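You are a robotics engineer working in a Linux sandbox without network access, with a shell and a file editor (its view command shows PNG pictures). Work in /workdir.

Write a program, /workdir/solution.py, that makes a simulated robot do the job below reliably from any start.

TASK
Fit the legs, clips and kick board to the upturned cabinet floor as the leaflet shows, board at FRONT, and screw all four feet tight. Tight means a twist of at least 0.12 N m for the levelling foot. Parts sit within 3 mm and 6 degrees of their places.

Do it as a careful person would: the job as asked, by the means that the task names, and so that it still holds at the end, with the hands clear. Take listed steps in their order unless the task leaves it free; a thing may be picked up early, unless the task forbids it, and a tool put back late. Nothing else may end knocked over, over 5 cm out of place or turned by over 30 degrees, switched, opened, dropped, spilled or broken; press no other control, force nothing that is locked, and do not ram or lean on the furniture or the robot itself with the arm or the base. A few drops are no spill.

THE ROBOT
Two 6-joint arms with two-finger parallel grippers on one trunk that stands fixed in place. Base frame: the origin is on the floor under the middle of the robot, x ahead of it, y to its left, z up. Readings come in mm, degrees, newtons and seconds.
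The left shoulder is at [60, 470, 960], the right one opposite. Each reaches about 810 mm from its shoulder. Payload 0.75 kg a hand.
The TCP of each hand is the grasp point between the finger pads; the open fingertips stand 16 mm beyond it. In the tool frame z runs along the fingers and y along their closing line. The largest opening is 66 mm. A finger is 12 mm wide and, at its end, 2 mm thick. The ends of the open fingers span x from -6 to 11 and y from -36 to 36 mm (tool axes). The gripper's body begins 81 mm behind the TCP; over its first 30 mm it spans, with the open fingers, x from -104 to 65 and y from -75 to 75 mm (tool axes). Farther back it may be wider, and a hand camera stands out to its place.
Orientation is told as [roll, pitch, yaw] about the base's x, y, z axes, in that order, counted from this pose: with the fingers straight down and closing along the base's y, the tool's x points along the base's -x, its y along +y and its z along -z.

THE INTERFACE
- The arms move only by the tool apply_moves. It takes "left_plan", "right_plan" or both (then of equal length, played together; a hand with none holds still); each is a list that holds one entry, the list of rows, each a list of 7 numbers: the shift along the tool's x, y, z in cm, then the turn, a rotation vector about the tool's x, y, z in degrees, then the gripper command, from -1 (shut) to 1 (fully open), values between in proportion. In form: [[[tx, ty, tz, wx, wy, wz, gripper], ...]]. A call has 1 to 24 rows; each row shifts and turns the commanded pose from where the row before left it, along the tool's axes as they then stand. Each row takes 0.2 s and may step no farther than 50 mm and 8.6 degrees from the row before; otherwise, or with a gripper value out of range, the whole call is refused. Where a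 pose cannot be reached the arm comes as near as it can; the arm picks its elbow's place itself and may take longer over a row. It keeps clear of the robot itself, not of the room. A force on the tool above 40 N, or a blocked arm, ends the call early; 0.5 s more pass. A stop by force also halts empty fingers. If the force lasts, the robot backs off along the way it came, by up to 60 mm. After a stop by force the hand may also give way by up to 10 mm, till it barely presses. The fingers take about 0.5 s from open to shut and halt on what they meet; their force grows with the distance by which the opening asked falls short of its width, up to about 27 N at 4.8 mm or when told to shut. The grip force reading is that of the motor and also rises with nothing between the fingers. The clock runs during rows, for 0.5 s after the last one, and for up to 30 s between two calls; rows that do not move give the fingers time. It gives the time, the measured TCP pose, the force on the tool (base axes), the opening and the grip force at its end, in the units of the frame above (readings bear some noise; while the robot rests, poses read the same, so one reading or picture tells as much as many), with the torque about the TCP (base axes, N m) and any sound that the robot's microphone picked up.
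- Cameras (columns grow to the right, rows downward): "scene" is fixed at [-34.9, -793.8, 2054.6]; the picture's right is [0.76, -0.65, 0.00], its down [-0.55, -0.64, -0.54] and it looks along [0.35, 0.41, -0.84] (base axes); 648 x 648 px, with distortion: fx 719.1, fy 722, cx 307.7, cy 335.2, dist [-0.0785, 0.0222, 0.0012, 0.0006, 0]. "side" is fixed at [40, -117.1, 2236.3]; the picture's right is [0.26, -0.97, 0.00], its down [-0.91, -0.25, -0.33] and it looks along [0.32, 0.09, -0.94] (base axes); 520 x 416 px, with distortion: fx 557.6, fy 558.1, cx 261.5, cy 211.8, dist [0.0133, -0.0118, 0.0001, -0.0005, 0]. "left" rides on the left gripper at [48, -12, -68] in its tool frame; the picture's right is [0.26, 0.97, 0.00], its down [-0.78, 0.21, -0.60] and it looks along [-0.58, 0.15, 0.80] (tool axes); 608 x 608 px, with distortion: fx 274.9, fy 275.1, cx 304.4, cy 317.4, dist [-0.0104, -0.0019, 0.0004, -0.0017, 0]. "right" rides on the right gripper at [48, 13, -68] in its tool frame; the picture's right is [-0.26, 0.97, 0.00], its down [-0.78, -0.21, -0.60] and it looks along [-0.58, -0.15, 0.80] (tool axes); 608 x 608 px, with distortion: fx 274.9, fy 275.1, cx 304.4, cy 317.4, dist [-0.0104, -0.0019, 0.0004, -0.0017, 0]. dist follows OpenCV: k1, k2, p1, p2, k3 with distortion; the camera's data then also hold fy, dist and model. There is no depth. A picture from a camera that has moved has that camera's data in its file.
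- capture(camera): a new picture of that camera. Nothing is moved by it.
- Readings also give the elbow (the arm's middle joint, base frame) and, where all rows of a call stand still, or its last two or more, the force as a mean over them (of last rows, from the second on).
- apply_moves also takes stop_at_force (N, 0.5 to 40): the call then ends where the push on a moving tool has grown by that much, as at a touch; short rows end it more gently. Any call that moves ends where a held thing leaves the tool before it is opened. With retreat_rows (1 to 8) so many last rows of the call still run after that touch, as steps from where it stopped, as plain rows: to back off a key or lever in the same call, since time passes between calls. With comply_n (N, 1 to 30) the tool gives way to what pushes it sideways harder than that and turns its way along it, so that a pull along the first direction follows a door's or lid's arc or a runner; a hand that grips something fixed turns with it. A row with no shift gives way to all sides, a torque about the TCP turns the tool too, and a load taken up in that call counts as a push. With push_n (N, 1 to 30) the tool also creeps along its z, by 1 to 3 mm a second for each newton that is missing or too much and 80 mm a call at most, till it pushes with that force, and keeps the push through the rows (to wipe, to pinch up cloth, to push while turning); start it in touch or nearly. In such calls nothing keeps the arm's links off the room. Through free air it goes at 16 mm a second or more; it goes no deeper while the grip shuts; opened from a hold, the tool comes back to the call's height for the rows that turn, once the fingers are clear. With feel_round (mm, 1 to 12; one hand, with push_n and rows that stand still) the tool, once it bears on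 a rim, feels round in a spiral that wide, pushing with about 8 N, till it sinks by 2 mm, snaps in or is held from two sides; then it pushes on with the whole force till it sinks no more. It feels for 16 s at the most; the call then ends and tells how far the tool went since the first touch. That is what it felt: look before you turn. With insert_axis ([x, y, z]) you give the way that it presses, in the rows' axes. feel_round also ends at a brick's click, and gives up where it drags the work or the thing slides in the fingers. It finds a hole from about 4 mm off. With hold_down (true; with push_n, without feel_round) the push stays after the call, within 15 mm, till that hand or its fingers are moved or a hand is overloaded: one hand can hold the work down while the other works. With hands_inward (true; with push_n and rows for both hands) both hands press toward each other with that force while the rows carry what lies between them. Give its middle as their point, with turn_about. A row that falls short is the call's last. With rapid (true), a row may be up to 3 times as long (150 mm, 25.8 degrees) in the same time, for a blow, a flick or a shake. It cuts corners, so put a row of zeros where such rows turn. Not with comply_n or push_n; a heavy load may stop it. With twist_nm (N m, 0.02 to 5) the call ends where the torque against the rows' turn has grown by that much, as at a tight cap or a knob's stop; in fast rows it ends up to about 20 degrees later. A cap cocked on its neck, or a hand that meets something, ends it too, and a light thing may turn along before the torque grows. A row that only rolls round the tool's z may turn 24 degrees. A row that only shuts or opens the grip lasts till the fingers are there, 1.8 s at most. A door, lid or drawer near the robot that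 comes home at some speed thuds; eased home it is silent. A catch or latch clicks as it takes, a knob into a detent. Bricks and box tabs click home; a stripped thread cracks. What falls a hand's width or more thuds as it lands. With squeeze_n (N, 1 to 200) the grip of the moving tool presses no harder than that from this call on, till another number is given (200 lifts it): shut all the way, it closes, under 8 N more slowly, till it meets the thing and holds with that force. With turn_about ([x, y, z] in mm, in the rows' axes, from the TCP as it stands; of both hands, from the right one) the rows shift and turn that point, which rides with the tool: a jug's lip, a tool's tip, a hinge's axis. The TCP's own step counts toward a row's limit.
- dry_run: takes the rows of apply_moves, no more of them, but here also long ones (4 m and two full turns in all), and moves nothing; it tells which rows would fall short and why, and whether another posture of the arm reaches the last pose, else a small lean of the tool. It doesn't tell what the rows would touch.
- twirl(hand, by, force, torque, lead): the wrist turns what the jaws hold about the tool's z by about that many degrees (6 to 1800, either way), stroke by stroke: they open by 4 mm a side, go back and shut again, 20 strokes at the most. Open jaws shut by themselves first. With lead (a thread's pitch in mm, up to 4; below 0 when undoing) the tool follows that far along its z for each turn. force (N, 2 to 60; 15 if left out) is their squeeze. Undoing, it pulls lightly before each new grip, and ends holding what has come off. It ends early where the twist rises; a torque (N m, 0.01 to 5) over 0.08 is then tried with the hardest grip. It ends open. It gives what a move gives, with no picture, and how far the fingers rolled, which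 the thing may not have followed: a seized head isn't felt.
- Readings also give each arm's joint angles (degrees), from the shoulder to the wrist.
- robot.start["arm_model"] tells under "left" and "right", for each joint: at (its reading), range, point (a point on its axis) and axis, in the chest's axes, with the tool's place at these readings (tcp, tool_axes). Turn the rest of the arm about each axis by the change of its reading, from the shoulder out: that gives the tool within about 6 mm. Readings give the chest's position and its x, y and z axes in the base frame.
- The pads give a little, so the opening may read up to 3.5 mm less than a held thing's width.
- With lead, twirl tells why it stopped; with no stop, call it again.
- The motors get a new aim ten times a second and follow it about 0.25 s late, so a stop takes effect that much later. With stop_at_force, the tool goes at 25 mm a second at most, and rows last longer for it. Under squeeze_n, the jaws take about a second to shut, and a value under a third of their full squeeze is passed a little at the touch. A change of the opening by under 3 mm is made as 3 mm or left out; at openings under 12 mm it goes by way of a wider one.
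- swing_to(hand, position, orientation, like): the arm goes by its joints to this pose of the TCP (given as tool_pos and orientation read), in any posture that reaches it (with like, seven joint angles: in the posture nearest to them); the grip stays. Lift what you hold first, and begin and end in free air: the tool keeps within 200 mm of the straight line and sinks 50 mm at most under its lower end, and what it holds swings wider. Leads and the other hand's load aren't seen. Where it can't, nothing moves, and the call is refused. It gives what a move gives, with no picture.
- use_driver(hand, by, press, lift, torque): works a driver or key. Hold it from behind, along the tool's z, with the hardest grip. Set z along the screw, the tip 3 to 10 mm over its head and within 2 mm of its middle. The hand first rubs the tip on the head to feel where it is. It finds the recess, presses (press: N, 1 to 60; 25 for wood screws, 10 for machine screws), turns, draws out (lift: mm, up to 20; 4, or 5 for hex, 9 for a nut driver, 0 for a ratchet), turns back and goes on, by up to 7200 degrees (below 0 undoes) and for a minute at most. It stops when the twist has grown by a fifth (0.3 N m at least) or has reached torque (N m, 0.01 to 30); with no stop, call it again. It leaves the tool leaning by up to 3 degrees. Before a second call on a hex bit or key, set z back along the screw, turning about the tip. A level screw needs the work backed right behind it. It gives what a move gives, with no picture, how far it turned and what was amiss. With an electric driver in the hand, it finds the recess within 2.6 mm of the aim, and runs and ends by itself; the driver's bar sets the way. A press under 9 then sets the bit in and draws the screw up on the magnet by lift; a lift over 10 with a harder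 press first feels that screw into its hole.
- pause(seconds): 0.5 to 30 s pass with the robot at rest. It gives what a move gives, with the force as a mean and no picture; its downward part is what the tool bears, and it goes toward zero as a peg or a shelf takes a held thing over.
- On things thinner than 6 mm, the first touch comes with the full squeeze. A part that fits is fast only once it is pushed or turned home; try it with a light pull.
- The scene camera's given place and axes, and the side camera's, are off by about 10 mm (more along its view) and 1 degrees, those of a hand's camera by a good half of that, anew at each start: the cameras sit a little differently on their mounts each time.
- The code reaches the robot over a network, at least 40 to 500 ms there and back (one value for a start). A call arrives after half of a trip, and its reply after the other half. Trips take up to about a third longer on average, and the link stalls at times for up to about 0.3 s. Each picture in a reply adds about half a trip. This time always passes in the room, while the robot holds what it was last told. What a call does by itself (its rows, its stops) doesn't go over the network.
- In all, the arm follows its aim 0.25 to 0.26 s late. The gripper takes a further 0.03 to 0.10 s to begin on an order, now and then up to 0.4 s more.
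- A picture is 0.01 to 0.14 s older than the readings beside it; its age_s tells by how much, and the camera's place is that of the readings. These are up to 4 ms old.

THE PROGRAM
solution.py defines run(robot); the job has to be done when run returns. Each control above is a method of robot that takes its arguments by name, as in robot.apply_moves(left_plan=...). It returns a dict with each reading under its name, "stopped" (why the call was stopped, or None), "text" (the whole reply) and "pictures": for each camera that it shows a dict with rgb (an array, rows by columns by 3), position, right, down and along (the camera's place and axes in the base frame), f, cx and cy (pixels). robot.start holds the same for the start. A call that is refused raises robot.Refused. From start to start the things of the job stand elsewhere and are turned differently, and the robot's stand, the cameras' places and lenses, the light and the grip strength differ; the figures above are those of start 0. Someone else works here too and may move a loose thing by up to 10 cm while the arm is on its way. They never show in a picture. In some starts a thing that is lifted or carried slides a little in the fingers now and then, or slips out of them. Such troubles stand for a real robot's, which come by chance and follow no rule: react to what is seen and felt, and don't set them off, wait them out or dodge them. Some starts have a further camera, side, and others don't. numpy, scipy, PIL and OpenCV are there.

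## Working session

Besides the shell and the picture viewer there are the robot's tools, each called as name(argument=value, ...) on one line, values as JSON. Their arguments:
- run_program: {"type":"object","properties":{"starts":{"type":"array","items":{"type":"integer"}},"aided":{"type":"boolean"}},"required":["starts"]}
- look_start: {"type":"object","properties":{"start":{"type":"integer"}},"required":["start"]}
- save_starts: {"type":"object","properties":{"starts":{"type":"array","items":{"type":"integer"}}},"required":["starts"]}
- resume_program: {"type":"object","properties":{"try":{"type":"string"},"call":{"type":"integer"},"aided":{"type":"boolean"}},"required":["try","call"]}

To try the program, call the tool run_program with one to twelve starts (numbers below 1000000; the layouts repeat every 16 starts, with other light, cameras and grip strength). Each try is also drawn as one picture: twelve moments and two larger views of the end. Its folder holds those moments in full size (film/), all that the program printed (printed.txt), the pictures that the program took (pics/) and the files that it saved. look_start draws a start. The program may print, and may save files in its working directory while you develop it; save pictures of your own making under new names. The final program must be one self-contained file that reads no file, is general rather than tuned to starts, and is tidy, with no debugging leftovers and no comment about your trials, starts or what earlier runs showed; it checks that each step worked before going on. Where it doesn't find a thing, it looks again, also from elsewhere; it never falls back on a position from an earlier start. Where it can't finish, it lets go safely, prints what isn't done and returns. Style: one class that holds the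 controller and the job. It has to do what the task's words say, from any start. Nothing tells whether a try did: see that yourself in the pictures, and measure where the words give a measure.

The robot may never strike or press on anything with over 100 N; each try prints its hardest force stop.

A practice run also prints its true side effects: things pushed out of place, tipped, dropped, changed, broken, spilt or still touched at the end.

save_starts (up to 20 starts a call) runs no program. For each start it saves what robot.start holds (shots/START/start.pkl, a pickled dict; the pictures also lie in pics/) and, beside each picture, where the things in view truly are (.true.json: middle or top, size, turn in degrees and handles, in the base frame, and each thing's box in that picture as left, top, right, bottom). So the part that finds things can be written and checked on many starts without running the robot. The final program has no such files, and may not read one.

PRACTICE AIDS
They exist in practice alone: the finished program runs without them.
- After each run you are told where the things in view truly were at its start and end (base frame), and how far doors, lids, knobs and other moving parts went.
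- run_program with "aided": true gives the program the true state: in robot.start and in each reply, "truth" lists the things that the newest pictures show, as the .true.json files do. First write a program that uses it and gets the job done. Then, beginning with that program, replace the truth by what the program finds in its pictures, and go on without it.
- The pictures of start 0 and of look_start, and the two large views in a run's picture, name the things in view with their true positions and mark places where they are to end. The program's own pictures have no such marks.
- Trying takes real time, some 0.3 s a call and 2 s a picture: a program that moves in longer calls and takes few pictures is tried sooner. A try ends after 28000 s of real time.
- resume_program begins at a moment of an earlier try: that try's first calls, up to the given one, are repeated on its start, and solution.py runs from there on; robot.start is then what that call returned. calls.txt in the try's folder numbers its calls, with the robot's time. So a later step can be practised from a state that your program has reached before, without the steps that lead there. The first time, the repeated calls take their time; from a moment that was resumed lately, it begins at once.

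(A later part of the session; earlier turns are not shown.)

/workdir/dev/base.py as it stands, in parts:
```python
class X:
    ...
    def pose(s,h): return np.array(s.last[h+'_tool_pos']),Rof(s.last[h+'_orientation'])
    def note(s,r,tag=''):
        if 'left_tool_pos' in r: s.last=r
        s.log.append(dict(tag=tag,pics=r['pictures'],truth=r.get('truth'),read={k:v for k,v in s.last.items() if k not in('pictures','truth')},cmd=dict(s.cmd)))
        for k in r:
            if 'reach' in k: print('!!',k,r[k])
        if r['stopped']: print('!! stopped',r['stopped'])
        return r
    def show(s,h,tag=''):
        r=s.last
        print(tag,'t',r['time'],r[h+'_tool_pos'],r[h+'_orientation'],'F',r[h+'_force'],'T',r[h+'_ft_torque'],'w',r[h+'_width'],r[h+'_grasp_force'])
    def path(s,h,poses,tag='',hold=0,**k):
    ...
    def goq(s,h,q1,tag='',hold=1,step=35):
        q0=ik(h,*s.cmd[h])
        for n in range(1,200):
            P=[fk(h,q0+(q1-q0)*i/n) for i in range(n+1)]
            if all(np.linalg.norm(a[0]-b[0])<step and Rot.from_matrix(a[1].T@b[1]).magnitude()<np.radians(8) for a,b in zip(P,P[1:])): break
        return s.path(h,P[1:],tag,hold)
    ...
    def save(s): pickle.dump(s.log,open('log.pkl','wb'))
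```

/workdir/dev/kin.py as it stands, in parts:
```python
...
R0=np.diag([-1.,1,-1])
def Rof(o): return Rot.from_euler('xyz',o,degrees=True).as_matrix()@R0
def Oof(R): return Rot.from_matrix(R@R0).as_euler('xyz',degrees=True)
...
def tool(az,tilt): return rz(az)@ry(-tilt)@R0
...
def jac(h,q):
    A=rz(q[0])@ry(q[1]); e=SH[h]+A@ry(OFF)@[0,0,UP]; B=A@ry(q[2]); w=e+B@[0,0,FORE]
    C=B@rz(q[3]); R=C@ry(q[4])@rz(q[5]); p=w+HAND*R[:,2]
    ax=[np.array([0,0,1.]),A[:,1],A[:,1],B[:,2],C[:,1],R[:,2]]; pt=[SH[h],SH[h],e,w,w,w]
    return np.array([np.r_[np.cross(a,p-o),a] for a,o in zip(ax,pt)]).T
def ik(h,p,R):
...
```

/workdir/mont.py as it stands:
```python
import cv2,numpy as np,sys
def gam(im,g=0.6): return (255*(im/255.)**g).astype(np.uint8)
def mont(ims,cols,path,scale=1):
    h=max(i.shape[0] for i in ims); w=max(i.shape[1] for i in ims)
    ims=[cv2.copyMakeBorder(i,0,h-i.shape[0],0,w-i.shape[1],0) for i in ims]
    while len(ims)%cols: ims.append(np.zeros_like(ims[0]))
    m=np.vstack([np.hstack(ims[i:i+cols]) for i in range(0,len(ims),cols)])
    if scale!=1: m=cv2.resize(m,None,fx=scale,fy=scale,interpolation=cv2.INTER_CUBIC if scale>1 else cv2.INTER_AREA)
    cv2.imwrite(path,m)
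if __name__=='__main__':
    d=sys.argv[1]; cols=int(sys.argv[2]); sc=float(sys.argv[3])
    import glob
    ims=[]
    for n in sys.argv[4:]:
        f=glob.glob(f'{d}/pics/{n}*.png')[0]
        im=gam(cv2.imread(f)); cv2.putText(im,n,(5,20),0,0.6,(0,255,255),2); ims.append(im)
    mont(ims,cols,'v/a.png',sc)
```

View /workdir/v/a.png

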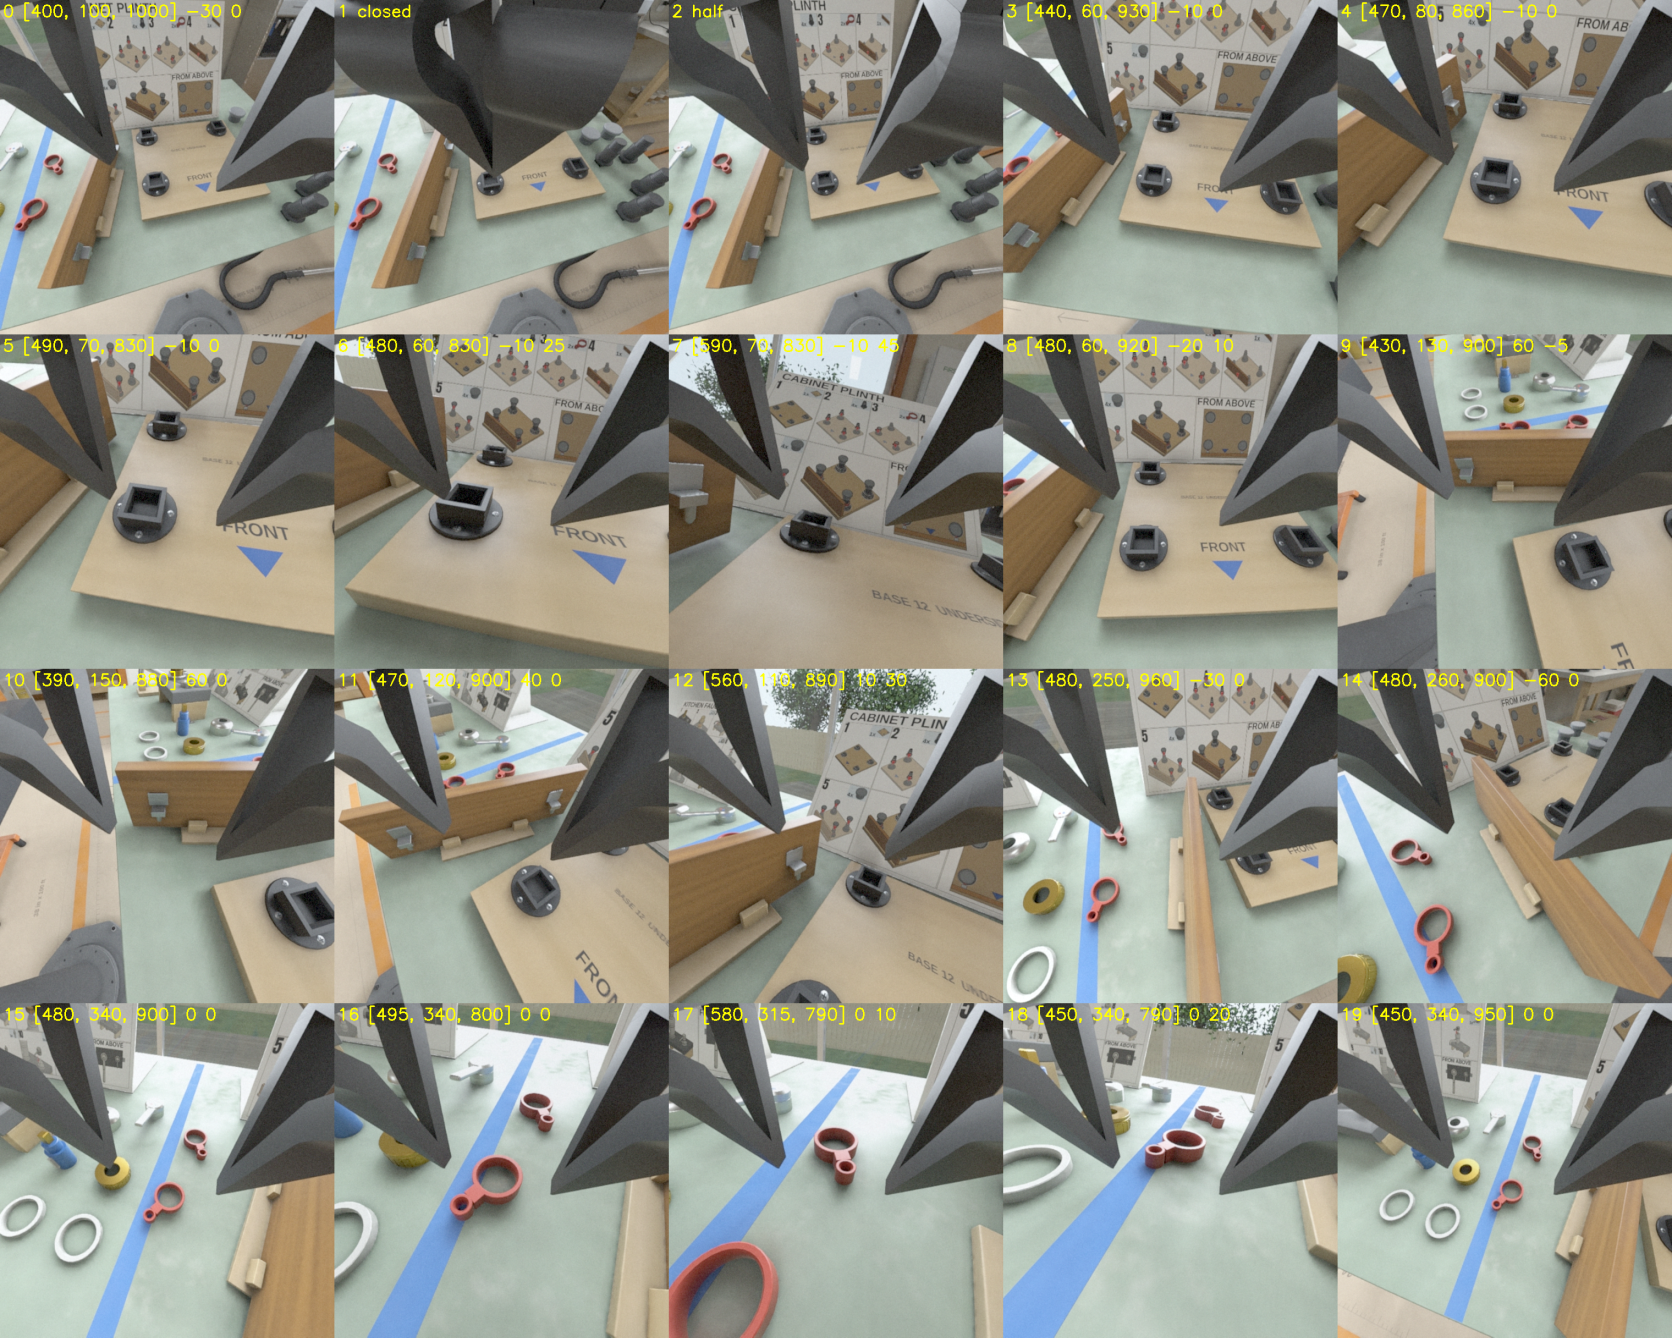

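```bash
cd /workdir; cat >> mont.py <<'E'
def plot(x,y,c=None,title='',W=260,H=220,line=False):
    x=np.asarray(x,float);y=np.asarray(y,float)
    im=np.full((H,W,3),255,np.uint8); x0,x1,y0,y1=np.nanmin(x),np.nanmax(x),np.nanmin(y),np.nanmax(y)
    X=lambda v:int(40+(v-x0)/(x1-x0+1e-9)*(W-50)); Y=lambda v:int(H-20-(v-y0)/(y1-y0+1e-9)*(H-42))
    if x0<0<x1: cv2.line(im,(X(0),20),(X(0),H-20),(200,200,200))
    if y0<0<y1: cv2.line(im,(40,Y(0)),(W-10,Y(0)),(200,200,200))
    cols=[(200,0,0),(0,0,220),(0,150,0),(0,150,200),(150,0,150),(0,0,0)]
    for i in range(len(x)):
        if np.isfinite(x[i]+y[i]):
            cv2.circle(im,(X(x[i]),Y(y[i])),2,cols[int(c[i])%6 if c is not None else 0],-1)
            if line and i: cv2.line(im,(X(x[i-1]),Y(y[i-1])),(X(x[i]),Y(y[i])),(150,150,150))
    T=lambda s,p:cv2.putText(im,s,p,0,0.38,(0,0,0),1,cv2.LINE_AA)
    T(title,(40,12));T(f'{x0:.3g}',(35,H-5));T(f'{x1:.3g}',(W-40,H-5));T(f'{y0:.3g}',(0,H-20));T(f'{y1:.3g}',(0,28))
    return im
E
python3 - <<'E'
s=open('mont.py').read()
a=s.index("if __name__"); b=s.index("def plot")
open('mont.py','w').write(s[:a]+s[b:]+s[a:b])
E
cat > an1.py <<'E'
import sys; sys.path.insert(0,'dev')
from kin import *
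from mont import *
L=pickle.load(open(sys.argv[1]+'/log.pkl','rb'))
ims=[]
for hi,h in enumerate(('left','right')):
    D=[];prev=None
    for e in L:
        if e['pics']: continue
        r=e['read']; qc=ik(h,*e['cmd'][h]); qm=ik(h,np.array(r[h+'_tool_pos']),Rof(r[h+'_orientation']))
        if qm is None or qc is None: continue
        J=jac(h,qm); tau=J.T@np.r_[np.array(r[h+'_force'])/1000,r[h+'_ft_torque']]
        if prev is not None and np.abs(qc-prev[0]).max()>1e-6: D.append((qc-qm,tau,qm-prev[1],e['tag']=='step',qm))
        prev=(qc,qm)
    E,T,M,S,Q=[np.array(a) for a in zip(*D)]
    ims+=[plot(E[:,j],T[:,j],S,f'{h} {j} tau vs err') for j in range(6)]
    ims+=[plot(np.clip(M[:,j],-3,3),E[:,j],S,f'{h} {j} err vs move') for j in range(6)]
mont(ims,6,'v/a.png')
E
python3 an1.py runs/004_start0
```

```text
(no output)
```

View /workdir/v/a.png

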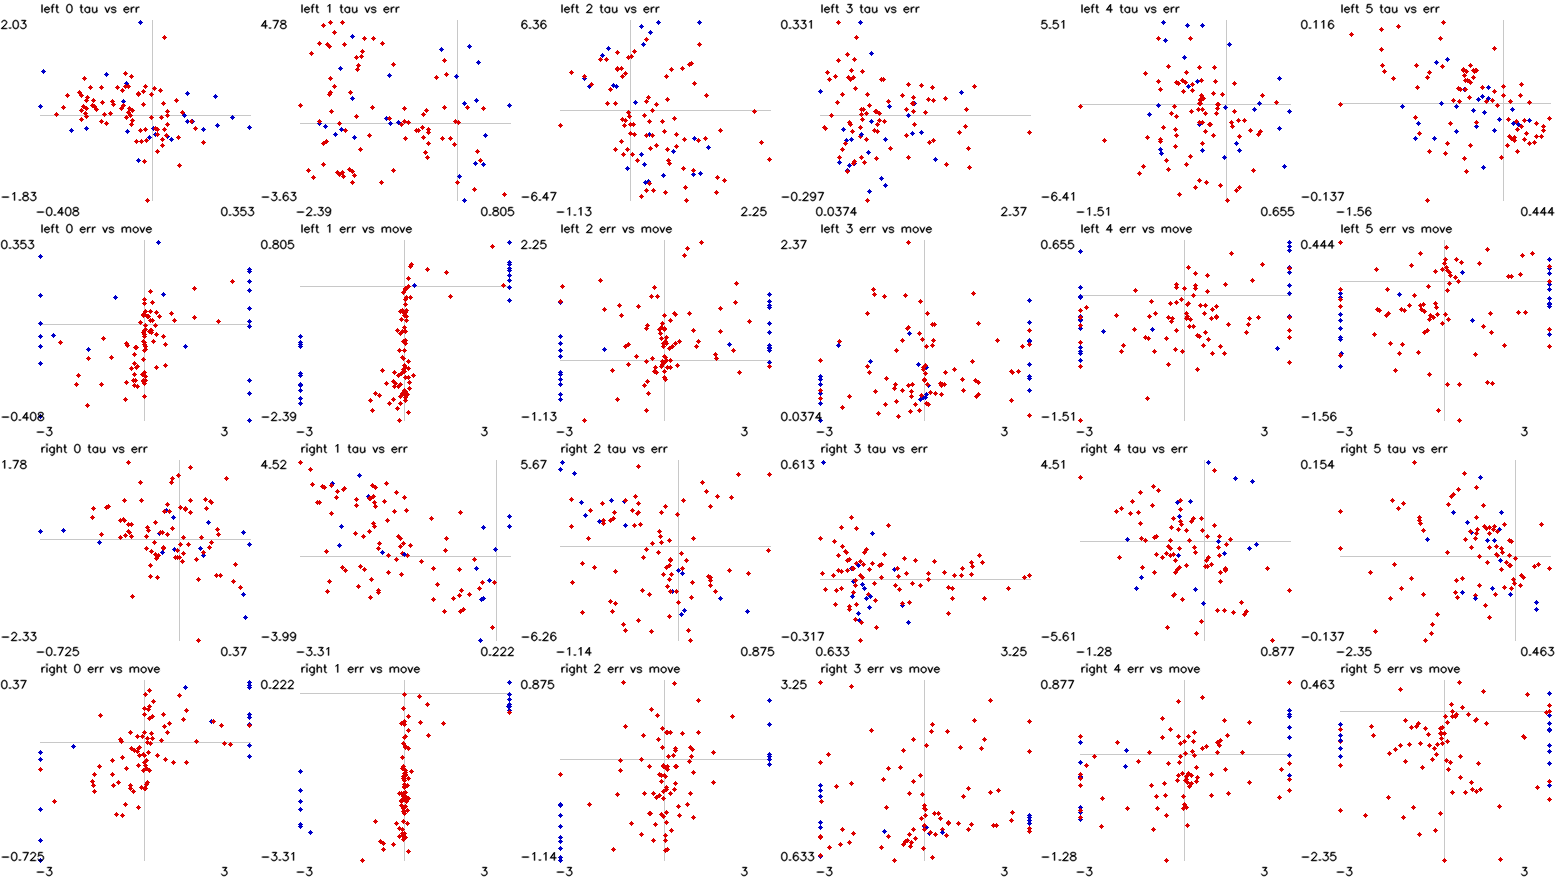

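```bash
cd /workdir; cat >> dev/base.py <<'E'
    def swing(s,h,p,R,tag=''):
        s.cmd[h]=(np.array(p,float),R)
        r=s.note(s.r.swing_to(hand=h,position=[float(v) for v in p],orientation=[float(v) for v in Oof(R)]),tag); return r
E
cat > dev/e3.py <<'E'
def run(robot):
    x=X(robot)
    for h,p,az,t in (('left',[480,100,920],-20,0),('right',[640,-130,900],25,50)):
        r=x.swing(h,p,tool(az,t)); print(r['text']); 
        x.path(h,[],hold=3); x.show(h)
        q=ik(h,*x.cmd[h])
        for j,a in enumerate([0.25,0.6,0.5,0.4,0.4,0.4]):
            for k in [1,2,3,4,3,2,1,0,-1,-2,-3,-4,-3,-2,-1,0]:
                d=np.zeros(6); d[j]=k*a
                x.goq(h,q+d,f'ramp{j}',hold=1)
        x.path(h,[],hold=20,tag='wait'); x.show(h)
        x.note(robot.pause(seconds=20),'wait'); x.show(h)
        x.swing(h,[400,300 if h=='left' else -300,1000],R0); x.show(h)
    x.save()
E
cat dev/kin.py dev/base.py dev/e3.py > solution.py
cat > an2.py <<'E'
import sys; sys.path.insert(0,'dev')
from kin import *
from mont import *
L=pickle.load(open(sys.argv[1]+'/log.pkl','rb'))
ims=[]
for hi,h in enumerate(('left','right')):
  a=[];b=[]
  for j in range(6):
    D=[]
    for e in [e for e in L if e['tag']==f'ramp{j}'][16*hi:16*hi+16]:
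        r=e['read']; qc=ik(h,*e['cmd'][h]); qm=ik(h,np.array(r[h+'_tool_pos']),Rof(r[h+'_orientation']))
        J=jac(h,qm); tau=J.T@np.r_[np.array(r[h+'_force'])/1000,r[h+'_ft_torque']]
        D.append((qc[j],qm[j],tau[j]))
    D=np.array(D); q0=D[-1,0]
    a.append(plot(D[:,0]-q0,D[:,1]-q0,None,f'{h} {j} meas vs cmd',line=True)); b.append(plot(D[:,0]-D[:,1],D[:,2],None,'tau vs err',line=True))
  ims+=a+b
mont(ims,6,'v/a.png')
E
```

```text
(no output)
```

run_program(starts=[0], aided=true)

```text
start 0: the program ran to its end; ended at 259 s after 202 calls; force stops 0; side effects: none; picture: runs/005_start0/film.png
truly, at the start (base frame, mm): cabinet floor panel middle [559.0, -24.0, 769.0], turned -92.0 degrees; cabinet leg middle [375.0, -182.0, 793.0], turned -89.0 degrees; cabinet leg middle [414.0, -253.0, 793.0], turned -71.0 degrees; cabinet leg middle [506.0, -218.0, 793.0], turned -86.0 degrees; cabinet leg middle [500.0, -291.0, 793.0], turned -103.0 degrees; kick board clip middle [498.0, 341.0, 757.0], turned -118.0 degrees; kick board clip middle [617.0, 315.0, 757.0], turned -62.0 degrees; oak kick board middle [499.0, 194.0, 804.0], turned 165.0 degrees; levelling foot middle [588.0, -225.0, 768.0], turned -110.0 degrees; levelling foot middle [593.0, -304.0, 768.0], turned -95.0 degrees; levelling foot middle [694.0, -227.0, 768.0], turned -84.0 degrees; levelling foot middle [702.0, -318.0, 768.0], turned -82.0 degrees; board rest middle [501.0, 201.0, 763.0], turned 165.0 degrees
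truly, at the end (base frame, mm): cabinet floor panel middle [559.0, -24.0, 769.0], turned -92.0 degrees; cabinet leg middle [375.0, -182.0, 793.0], turned -89.0 degrees; cabinet leg middle [414.0, -253.0, 793.0], turned -71.0 degrees; cabinet leg middle [506.0, -218.0, 793.0], turned -86.0 degrees; cabinet leg middle [500.0, -291.0, 793.0], turned -103.0 degrees; kick board clip middle [498.0, 341.0, 757.0], turned -118.0 degrees; kick board clip middle [617.0, 315.0, 757.0], turned -62.0 degrees; oak kick board middle [499.0, 194.0, 804.0], turned 165.0 degrees; levelling foot middle [588.0, -225.0, 768.0], turned -110.0 degrees; levelling foot middle [593.0, -304.0, 768.0], turned -95.0 degrees; levelling foot middle [694.0, -227.0, 768.0], turned -84.0 degrees; levelling foot middle [702.0, -318.0, 768.0], turned -82.0 degrees; bearing ring middle [430.0, 425.0, 754.0], turned -90.0 degrees; board rest middle [501.0, 201.0, 763.0], turned 165.0 degrees; cartridge nut middle [520.0, 425.0, 759.0], turned -90.0 degrees; bearing ring middle [430.0, 510.0, 754.0], turned -90.0 degrees
time: 1.3
left_tool_pos: [475.8, 101.8, 912.2]
left_orientation: [0.6, 1.3, -19.7]
left_force: [-17.1, 16.9, -2.5]
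left_ft_torque: [0.14, 0.29, 0.04]
left_width: 66.0
left_grasp_force: 0.0
left_joint angles: [41.5, 47.0, 0.0, 44.7, 0.0, 89.7, 21.8]
left_elbow: [254.9, 298.0, 1121.1]
right_tool_pos: [303.3, -739.7, 1023.0]
right_orientation: [1.6, 1.5, 0.0]
right_force: [-1.7, 1.5, -0.6]
right_ft_torque: [-0.04, 0.03, -0.02]
right_width: 66.0
right_grasp_force: 0.1
right_joint angles: [-47.9, 2.6, 0.0, 94.0, 0.0, 85.6, -48.0]
right_elbow: [108.8, -524.0, 1257.1]
chest position: [0.0, -0.1, 960.2]
chest axes: [[1.0, 0.0, 0.0], [0.0, 1.0, 0.0], [0.0, 0.0, 1.0]]
 t 2.7 [476.6, 101.7, 912.0] [0.5, 1.1, -19.7] F [-16.2, 13.9, -1.0] T [0.18, 0.28, 0.01] w 66.0 0.0
 t 106.8 [479.8, 101.7, 906.4] [0.4, 1.4, -19.6] F [-4.1, 3.8, -1.5] T [-0.07, -0.08, 0.04] w 66.0 0.0
 t 127.4 [479.6, 101.4, 906.3] [0.5, 1.4, -19.7] F [-5.5, 5.3, -1.1] T [-0.1, -0.14, -0.01] w 66.0 0.1
 t 129.3 [400.8, 298.9, 988.0] [0.9, 2.0, -0.2] F [13.5, -6.8, 2.3] T [0.11, 0.32, -0.04] w 66.0 0.1
time: 131.6
left_tool_pos: [400.3, 299.5, 987.7]
left_orientation: [1.0, 2.0, -0.2]
left_force: [11.5, -6.1, 2.0]
left_ft_torque: [0.13, 0.25, 0.0]
left_width: 66.0
left_grasp_force: 0.1
left_joint angles: [26.6, 6.9, 0.0, 95.3, 0.1, 80.1, 26.4]
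left_elbow: [144.9, 427.2, 1251.0]
right_tool_pos: [636.8, -133.9, 889.1]
right_orientation: [-0.3, -48.4, 25.0]
right_force: [-14.8, -9.6, 2.3]
right_ft_torque: [-0.29, 0.24, -0.11]
right_width: 66.0
right_grasp_force: 0.1
right_joint angles: [31.9, 41.9, 0.0, 72.0, -17.2, 18.7, 20.8]
right_elbow: [268.1, -341.0, 1143.0]
chest position: [0.0, -0.1, 960.2]
chest axes: [[1.0, 0.0001, 0.0], [-0.0001, 1.0, 0.0], [0.0, 0.0, 1.0]]
 t 132.9 [637.1, -133.6, 889.2] [-0.3, -48.5, 25.0] F [-13.8, -8.4, 3.1] T [-0.26, 0.28, -0.07] w 66.0 0.1
 t 236.6 [637.9, -131.5, 884.3] [-0.2, -48.4, 25.0] F [-0.4, -0.2, 0.7] T [0.06, -0.06, 0.01] w 66.0 0.2
 t 257.2 [637.4, -131.7, 883.5] [-0.3, -48.3, 25.1] F [-0.4, -0.2, -0.1] T [0.05, -0.01, 0.0] w 66.0 0.1
 t 259.2 [402.3, -298.4, 986.2] [-1.2, 1.5, 0.4] F [13.5, 6.8, 0.9] T [0.1, -0.33, 0.07] w 66.0 0.2
```

```bash
cd /workdir; python3 an2.py runs/005_start0
```

```text
(no output)
```

View /workdir/v/a.png

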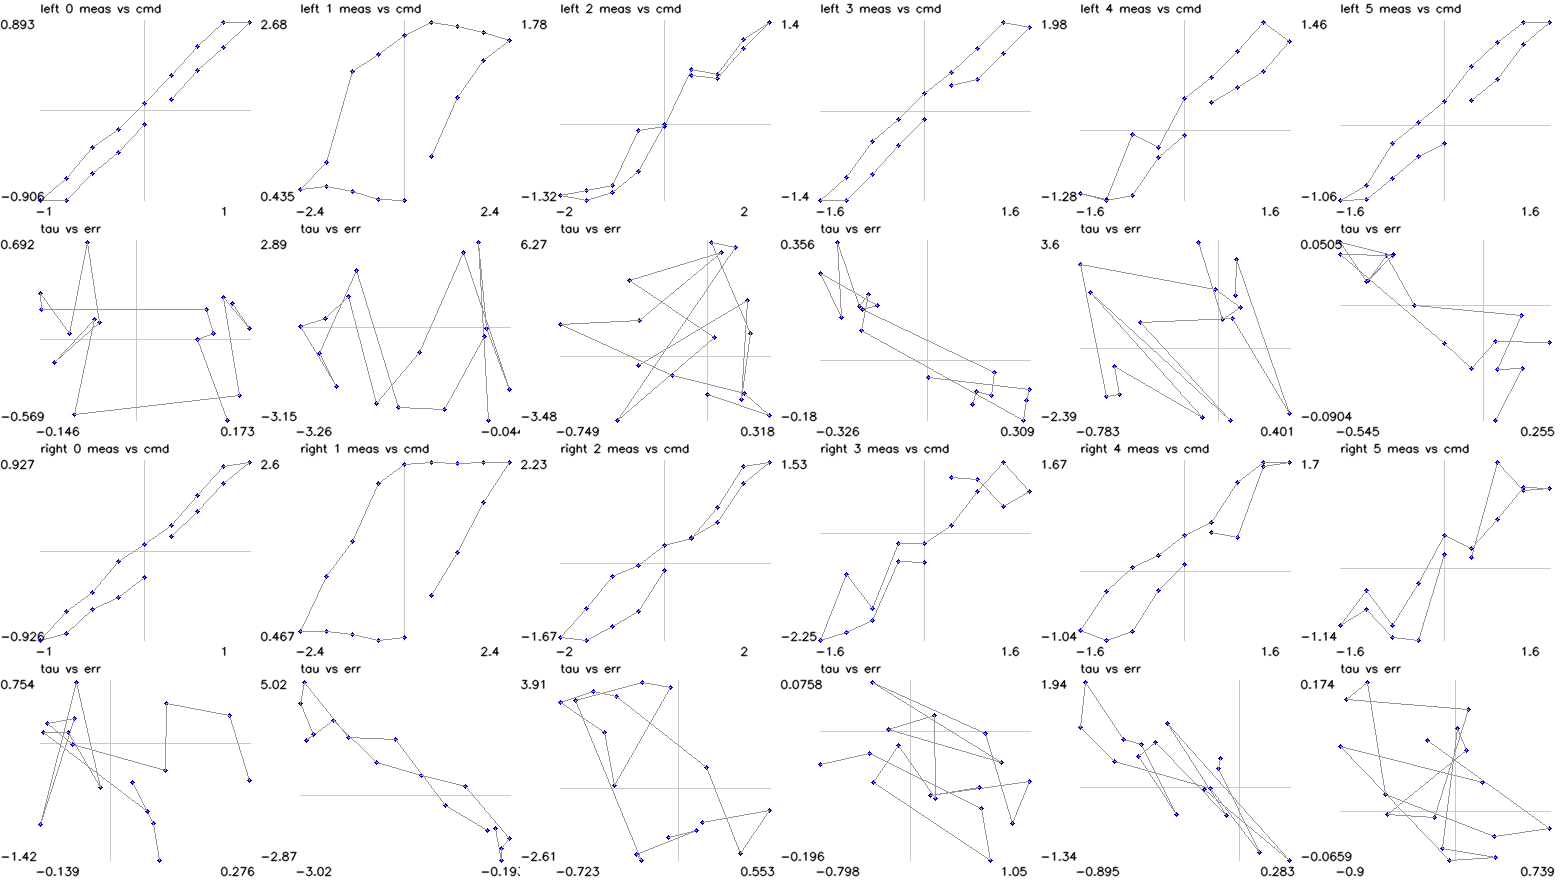

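```bash
cd /workdir; cat >> dev/kin.py <<'E'
def qread(h,r):
    q=np.array(r[h+'_joint angles'])[[0,1,3,4,5,6]]
    return q*[-1,1,1,-1,1,-1] if h=='left' else q
E
python3 - <<'E'
import sys; sys.path.insert(0,'dev')
from kin import *
np.set_printoptions(precision=2,suppress=True,linewidth=200,floatmode='fixed')
L=pickle.load(open('runs/005_start0/log.pkl','rb'))
for hi,h,j in ((0,'left',2),(0,'left',4),(1,'right',3)):
    print(h,j)
    for e in [e for e in L if e['tag']==f'ramp{j}'][16*hi:16*hi+16]:
        r=e['read']; qc=ik(h,*e['cmd'][h]); qm=qread(h,r)
        print(qc[j].round(2),qm,qc-qm,np.array(r[h+'_tool_pos'])-e['cmd'][h][0],r[h+'_force'])
E
```

```text
left 2
43.94 [-41.40  47.40  44.20   0.10  89.50 -21.30] [ 0.02 -0.50 -0.26 -0.10  0.16 -0.08] [-0.77  0.43 -6.59] [-1.3, 0.6, 2.5]
44.44 [-41.40  47.70  44.30   0.10  90.00 -21.30] [ 0.02 -0.80  0.14 -0.10 -0.34 -0.08] [-0.63  0.55 -6.50] [-11.8, 9.0, -0.8]
44.94 [-41.40  47.60  44.70   0.10  89.80 -21.30] [ 0.02 -0.70  0.24 -0.10 -0.14 -0.08] [-0.37  0.25 -6.32] [4.7, -5.0, 4.4]
45.44 [-41.40  47.60  45.10   0.10  89.80 -21.30] [ 0.02 -0.70  0.34 -0.10 -0.14 -0.08] [ 0.11 -0.07 -5.85] [-5.7, 4.7, 0.6]
44.94 [-41.40  47.80  44.80   0.10  90.00 -21.30] [ 0.02 -0.90  0.14 -0.10 -0.34 -0.08] [-1.17  1.25 -7.82] [-18.9, 16.7, -3.7]
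44.44 [-41.40  47.90  44.30   0.10  90.20 -21.30] [ 0.02 -1.00  0.14 -0.10 -0.54 -0.08] [-1.33  1.65 -9.20] [-17.8, 15.3, -3.4]
43.94 [-41.40  47.90  44.40   0.10  89.60 -21.30] [ 0.02 -1.00 -0.46 -0.10  0.06 -0.08] [ -1.47   1.53 -11.99] [9.5, -8.9, 3.8]
43.44 [-41.40  48.00  43.50   0.10  90.10 -21.30] [ 0.02 -1.10 -0.06 -0.10 -0.44 -0.08] [ -1.50   1.80 -10.60] [-3.7, 3.4, 0.7]
42.94 [-41.40  48.00  43.40   0.10  89.80 -21.30] [ 0.02 -1.10 -0.46 -0.10 -0.14 -0.08] [ -2.01   2.05 -13.23] [-12.5, 11.5, -1.7]
42.44 [-41.40  48.10  42.40   0.10  90.00 -21.30] [ 0.02 -1.20  0.04 -0.10 -0.34 -0.08] [ -0.90   1.19 -11.07] [-18.1, 16.2, -3.8]
41.94 [-41.40  48.10  42.20   0.10  89.70 -21.30] [ 0.02 -1.20 -0.26 -0.10 -0.04 -0.08] [ -1.18   1.22 -13.02] [-5.2, 5.1, -1.7]
41.44 [-41.40  48.10  42.20   0.10  89.70 -21.30] [ 0.02 -1.20 -0.76 -0.10 -0.04 -0.08] [ -2.34   2.23 -15.69] [-4.8, 4.3, -0.3]
41.94 [-41.40  48.10  42.20   0.10  89.70 -21.30] [ 0.02 -1.20 -0.26 -0.10 -0.04 -0.08] [ -0.98   1.12 -12.92] [1.8, -1.7, 2.1]
42.44 [-41.40  48.10  42.20   0.10  89.70 -21.30] [ 0.02 -1.20  0.24 -0.10 -0.04 -0.08] [  0.20   0.09 -10.47] [4.2, -4.0, 2.5]
42.94 [-41.40  48.00  42.60   0.10  89.80 -21.30] [ 0.02 -1.10  0.34 -0.10 -0.14 -0.08] [ 0.19  0.35 -9.73] [7.1, -7.2, 4.0]
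43.44 [-41.40  48.00  43.30   0.10  89.60 -21.30] [ 0.02 -1.10  0.14 -0.10  0.06 -0.08] [  0.00   0.40 -10.30] [4.5, -4.1, 2.1]
left 4
90.06 [-41.30  48.10  43.40  -0.10  90.30 -21.30] [-0.08 -1.20  0.04  0.10 -0.24 -0.08] [ -0.85   1.38 -11.90] [-15.2, 13.2, -4.5]
90.46 [-41.30  48.10  43.40  -0.10  90.50 -21.30] [-0.08 -1.20  0.04  0.10 -0.04 -0.08] [ -0.31   0.86 -11.92] [-5.4, 4.3, -1.3]
90.86 [-41.30  48.10  43.60  -0.10  90.80 -21.30] [-0.08 -1.20 -0.16  0.10  0.06 -0.08] [ -0.46   1.04 -12.54] [-6.8, 5.8, -3.2]
91.26 [-41.30  48.10  43.60  -0.10  91.30 -21.30] [-0.08 -1.20 -0.16  0.10 -0.04 -0.08] [ -0.62   1.31 -12.78] [-9.1, 7.6, -2.4]
90.86 [-41.30  48.20  42.80  -0.10  91.70 -21.30] [-0.08 -1.30  0.64  0.10 -0.84 -0.08] [-0.86  1.54 -9.04] [-10.1, 9.0, -0.7]
90.46 [-41.30  48.20  42.90  -0.10  91.10 -21.30] [-0.08 -1.30  0.54  0.10 -0.64 -0.08] [-0.51  1.06 -9.32] [7.7, -6.7, 5.9]
90.06 [-41.30  48.20  42.90  -0.10  90.70 -21.30] [-0.08 -1.30  0.54  0.10 -0.64 -0.08] [-0.75  1.38 -9.60] [6.5, -7.0, 4.9]
89.66 [-41.30  48.20  42.90  -0.10  90.40 -21.30] [-0.08 -1.30  0.54  0.10 -0.74 -0.08] [ -0.90   1.60 -10.00] [3.4, -3.2, 3.4]
89.26 [-41.30  48.20  43.40  -0.10  89.40 -21.30] [-0.08 -1.30  0.04  0.10 -0.14 -0.08] [ -0.45   1.12 -12.30] [9.7, -9.7, 5.0]
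88.86 [-41.30  48.20  42.90  -0.10  89.60 -21.30] [-0.08 -1.30  0.54  0.10 -0.74 -0.08] [ -0.59   1.64 -10.12] [-6.8, 5.8, 0.1]
88.46 [-41.30  48.20  43.40  -0.10  88.60 -21.30] [-0.08 -1.30  0.04  0.10 -0.14 -0.08] [ -0.44   1.36 -12.34] [10.0, -9.6, 4.0]
88.06 [-41.20  48.20  43.00  -0.10  88.60 -21.30] [-0.18 -1.30  0.44  0.10 -0.54 -0.08] [ -0.58   1.79 -10.98] [-2.0, 2.4, 1.2]
88.46 [-41.20  48.20  43.30  -0.10  88.50 -21.30] [-0.18 -1.30  0.14  0.10 -0.04 -0.08] [  0.16   1.06 -12.44] [-5.5, 4.4, -1.4]
88.86 [-41.20  48.20  43.70  -0.10  88.40 -21.30] [-0.18 -1.30 -0.26  0.10  0.46 -0.08] [  0.51   0.94 -13.82] [7.5, -7.1, 2.6]
89.26 [-41.20  48.20  43.60  -0.10  89.30 -21.30] [-0.18 -1.30 -0.16  0.10 -0.04 -0.08] [ -1.05   2.22 -13.90] [-12.6, 11.3, -3.8]
89.66 [-41.20  48.20  43.60  -0.10  89.70 -21.30] [-0.18 -1.30 -0.16  0.10 -0.04 -0.08] [ -0.60   1.80 -13.90] [-7.8, 7.6, -2.3]
right 3
-16.94 [ 31.90  42.40  71.10 -16.10  18.30  20.30] [ 0.06 -0.80  0.13 -0.84 -0.15  0.71] [-0.74  0.07 -9.18] [-2.4, -0.2, 2.7]
-16.54 [ 31.90  42.40  71.10 -16.10  18.30  20.30] [ 0.06 -0.80  0.13 -0.44 -0.15  0.71] [-0.48 -0.25 -9.37] [-2.5, -0.3, 2.2]
-16.14 [ 31.90  42.40  71.20 -16.50  18.30  21.40] [ 0.06 -0.80  0.03  0.36 -0.15 -0.39] [-0.52 -1.38 -9.95] [1.1, 0.4, 2.5]
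-15.74 [ 31.90  42.50  71.20 -16.20  18.30  21.40] [ 0.06 -0.90  0.03  0.46 -0.15 -0.39] [ -0.56  -1.61 -10.24] [1.5, 0.6, 3.5]
-16.14 [ 31.90  42.50  71.30 -15.70  18.30  20.50] [ 0.06 -0.90 -0.07 -0.44 -0.15  0.51] [ -1.32  -0.78 -10.75] [3.5, 3.0, 3.2]
-16.54 [ 31.90  42.50  71.30 -16.40  18.30  20.90] [ 0.06 -0.90 -0.07 -0.14 -0.15  0.11] [ -1.28  -0.75 -10.97] [0.4, -1.1, 2.4]
-16.94 [ 31.90  42.50  71.30 -17.00  18.30  21.30] [ 0.06 -0.90 -0.07  0.06 -0.15 -0.29] [ -1.24  -0.93 -11.28] [1.4, 0.0, 1.5]
-17.34 [ 31.90  42.50  71.30 -17.30  18.30  20.80] [ 0.06 -0.90 -0.07 -0.04 -0.15  0.21] [ -1.40  -1.10 -11.70] [4.8, 4.5, 3.5]
-17.74 [ 31.90  42.50  71.30 -17.40  18.40  20.80] [ 0.06 -0.90 -0.07 -0.34 -0.25  0.21] [ -1.66  -1.08 -12.12] [-8.3, -7.9, 1.7]
-18.14 [ 31.90  42.50  71.30 -19.00  18.50  21.90] [ 0.06 -0.90 -0.07  0.86 -0.35 -0.89] [ -0.92  -2.15 -11.84] [-5.8, -6.2, 1.4]
-18.54 [ 32.00  42.50  71.30 -18.20  18.50  20.70] [-0.04 -0.90 -0.07 -0.34 -0.35  0.31] [ -1.79  -1.03 -12.17] [-7.8, -4.4, 0.3]
-18.94 [ 32.00  42.60  71.30 -19.70  18.50  21.70] [-0.04 -1.00 -0.07  0.76 -0.35 -0.69] [ -0.95  -2.21 -12.10] [-5.8, -5.7, 1.2]
-18.54 [ 32.00  42.60  71.30 -19.50  18.50  21.70] [-0.04 -1.00 -0.07  0.96 -0.35 -0.69] [ -0.99  -2.33 -12.17] [2.8, 2.7, 2.6]
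-18.14 [ 32.00  42.60  71.30 -19.20  18.50  21.80] [-0.04 -1.00 -0.07  1.06 -0.35 -0.79] [ -0.92  -2.25 -12.34] [3.7, 3.8, 2.6]
-17.74 [ 32.00  42.60  71.30 -17.60  18.50  21.00] [-0.04 -1.00 -0.07 -0.14 -0.35  0.01] [ -1.96  -1.18 -13.12] [0.3, 0.7, 2.5]
-17.34 [ 32.00  42.60  71.40 -17.60  18.50  21.00] [-0.04 -1.00 -0.17  0.26 -0.35  0.01] [ -1.70  -1.50 -13.20] [0.3, 0.9, 2.3]
```

```bash
cd /workdir
python3 - <<'E'
import pickle,cv2,numpy as np
from mont import *
P=pickle.load(open('geo.pkl','rb'))
def crop(i,cx,cy,r,g=0.5):
    (c,p),=P[i]['pics'].items()
    im=gam(p['rgb'][::-1,::-1,::-1].copy(),g); im=cv2.copyMakeBorder(im,100,100,100,100,0)
    im=cv2.resize(im[cy-r+100:cy+r+100,cx-r+100:cx+r+100],(400,400),interpolation=cv2.INTER_CUBIC); cv2.putText(im,str(i),(5,20),0,0.7,(0,255,255),2); return im
mont([crop(5,262,325,70),crop(36,340,465,80),crop(30,315,365,130),crop(31,335,410,75),crop(16,280,335,75),crop(18,315,260,65),crop(7,35,290,70),crop(10,287,250,35),crop(21,295,305,35),crop(12,230,355,35),crop(36,510,385,70),crop(29,310,310,95)],4,'v/a.png')
E
```

```text
(no output)
```

View /workdir/v/a.png

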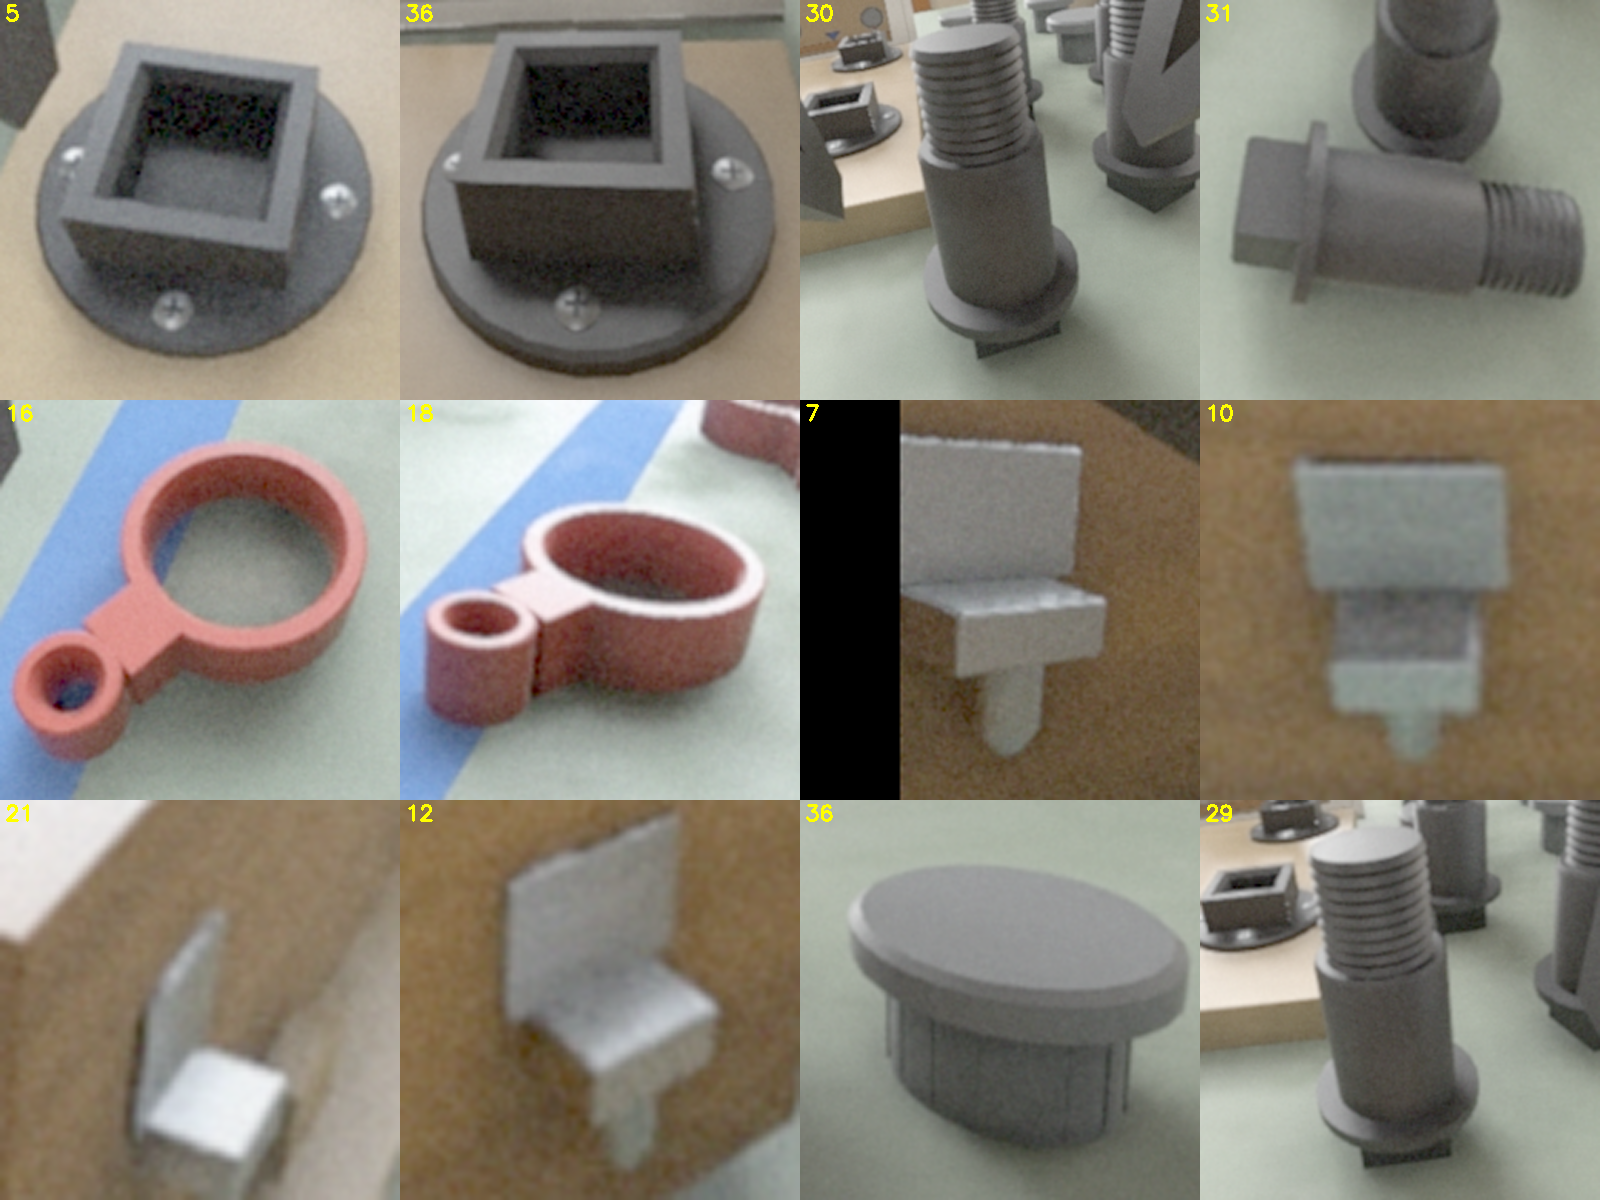

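```bash
cd /workdir; python3 - <<'E'
import pickle,cv2,numpy as np
from mont import *
P=pickle.load(open('geo.pkl','rb'))
ims=[]
for i in (6,2,1,34,25,24):
    (c,p),=P[i]['pics'].items()
    im=gam(p['rgb'][:,:,::-1].copy(),0.45)[180:,:].copy()
    for x in range(0,608,50): cv2.line(im,(x,0),(x,6),(0,0,255)); cv2.putText(im,str(x),(x-8,17),0,0.33,(0,0,255))
    for y in range(200,608,50): cv2.line(im,(0,y-180),(6,y-180),(0,0,255)); cv2.putText(im,str(y),(8,y-176),0,0.33,(0,0,255))
    ims.append(im); print(P[i]['read'][c+'_width'])
mont(ims,3,'v/a.png')
E
```

```text
66.0
33.0
0.0
66.0
33.0
0.0
```

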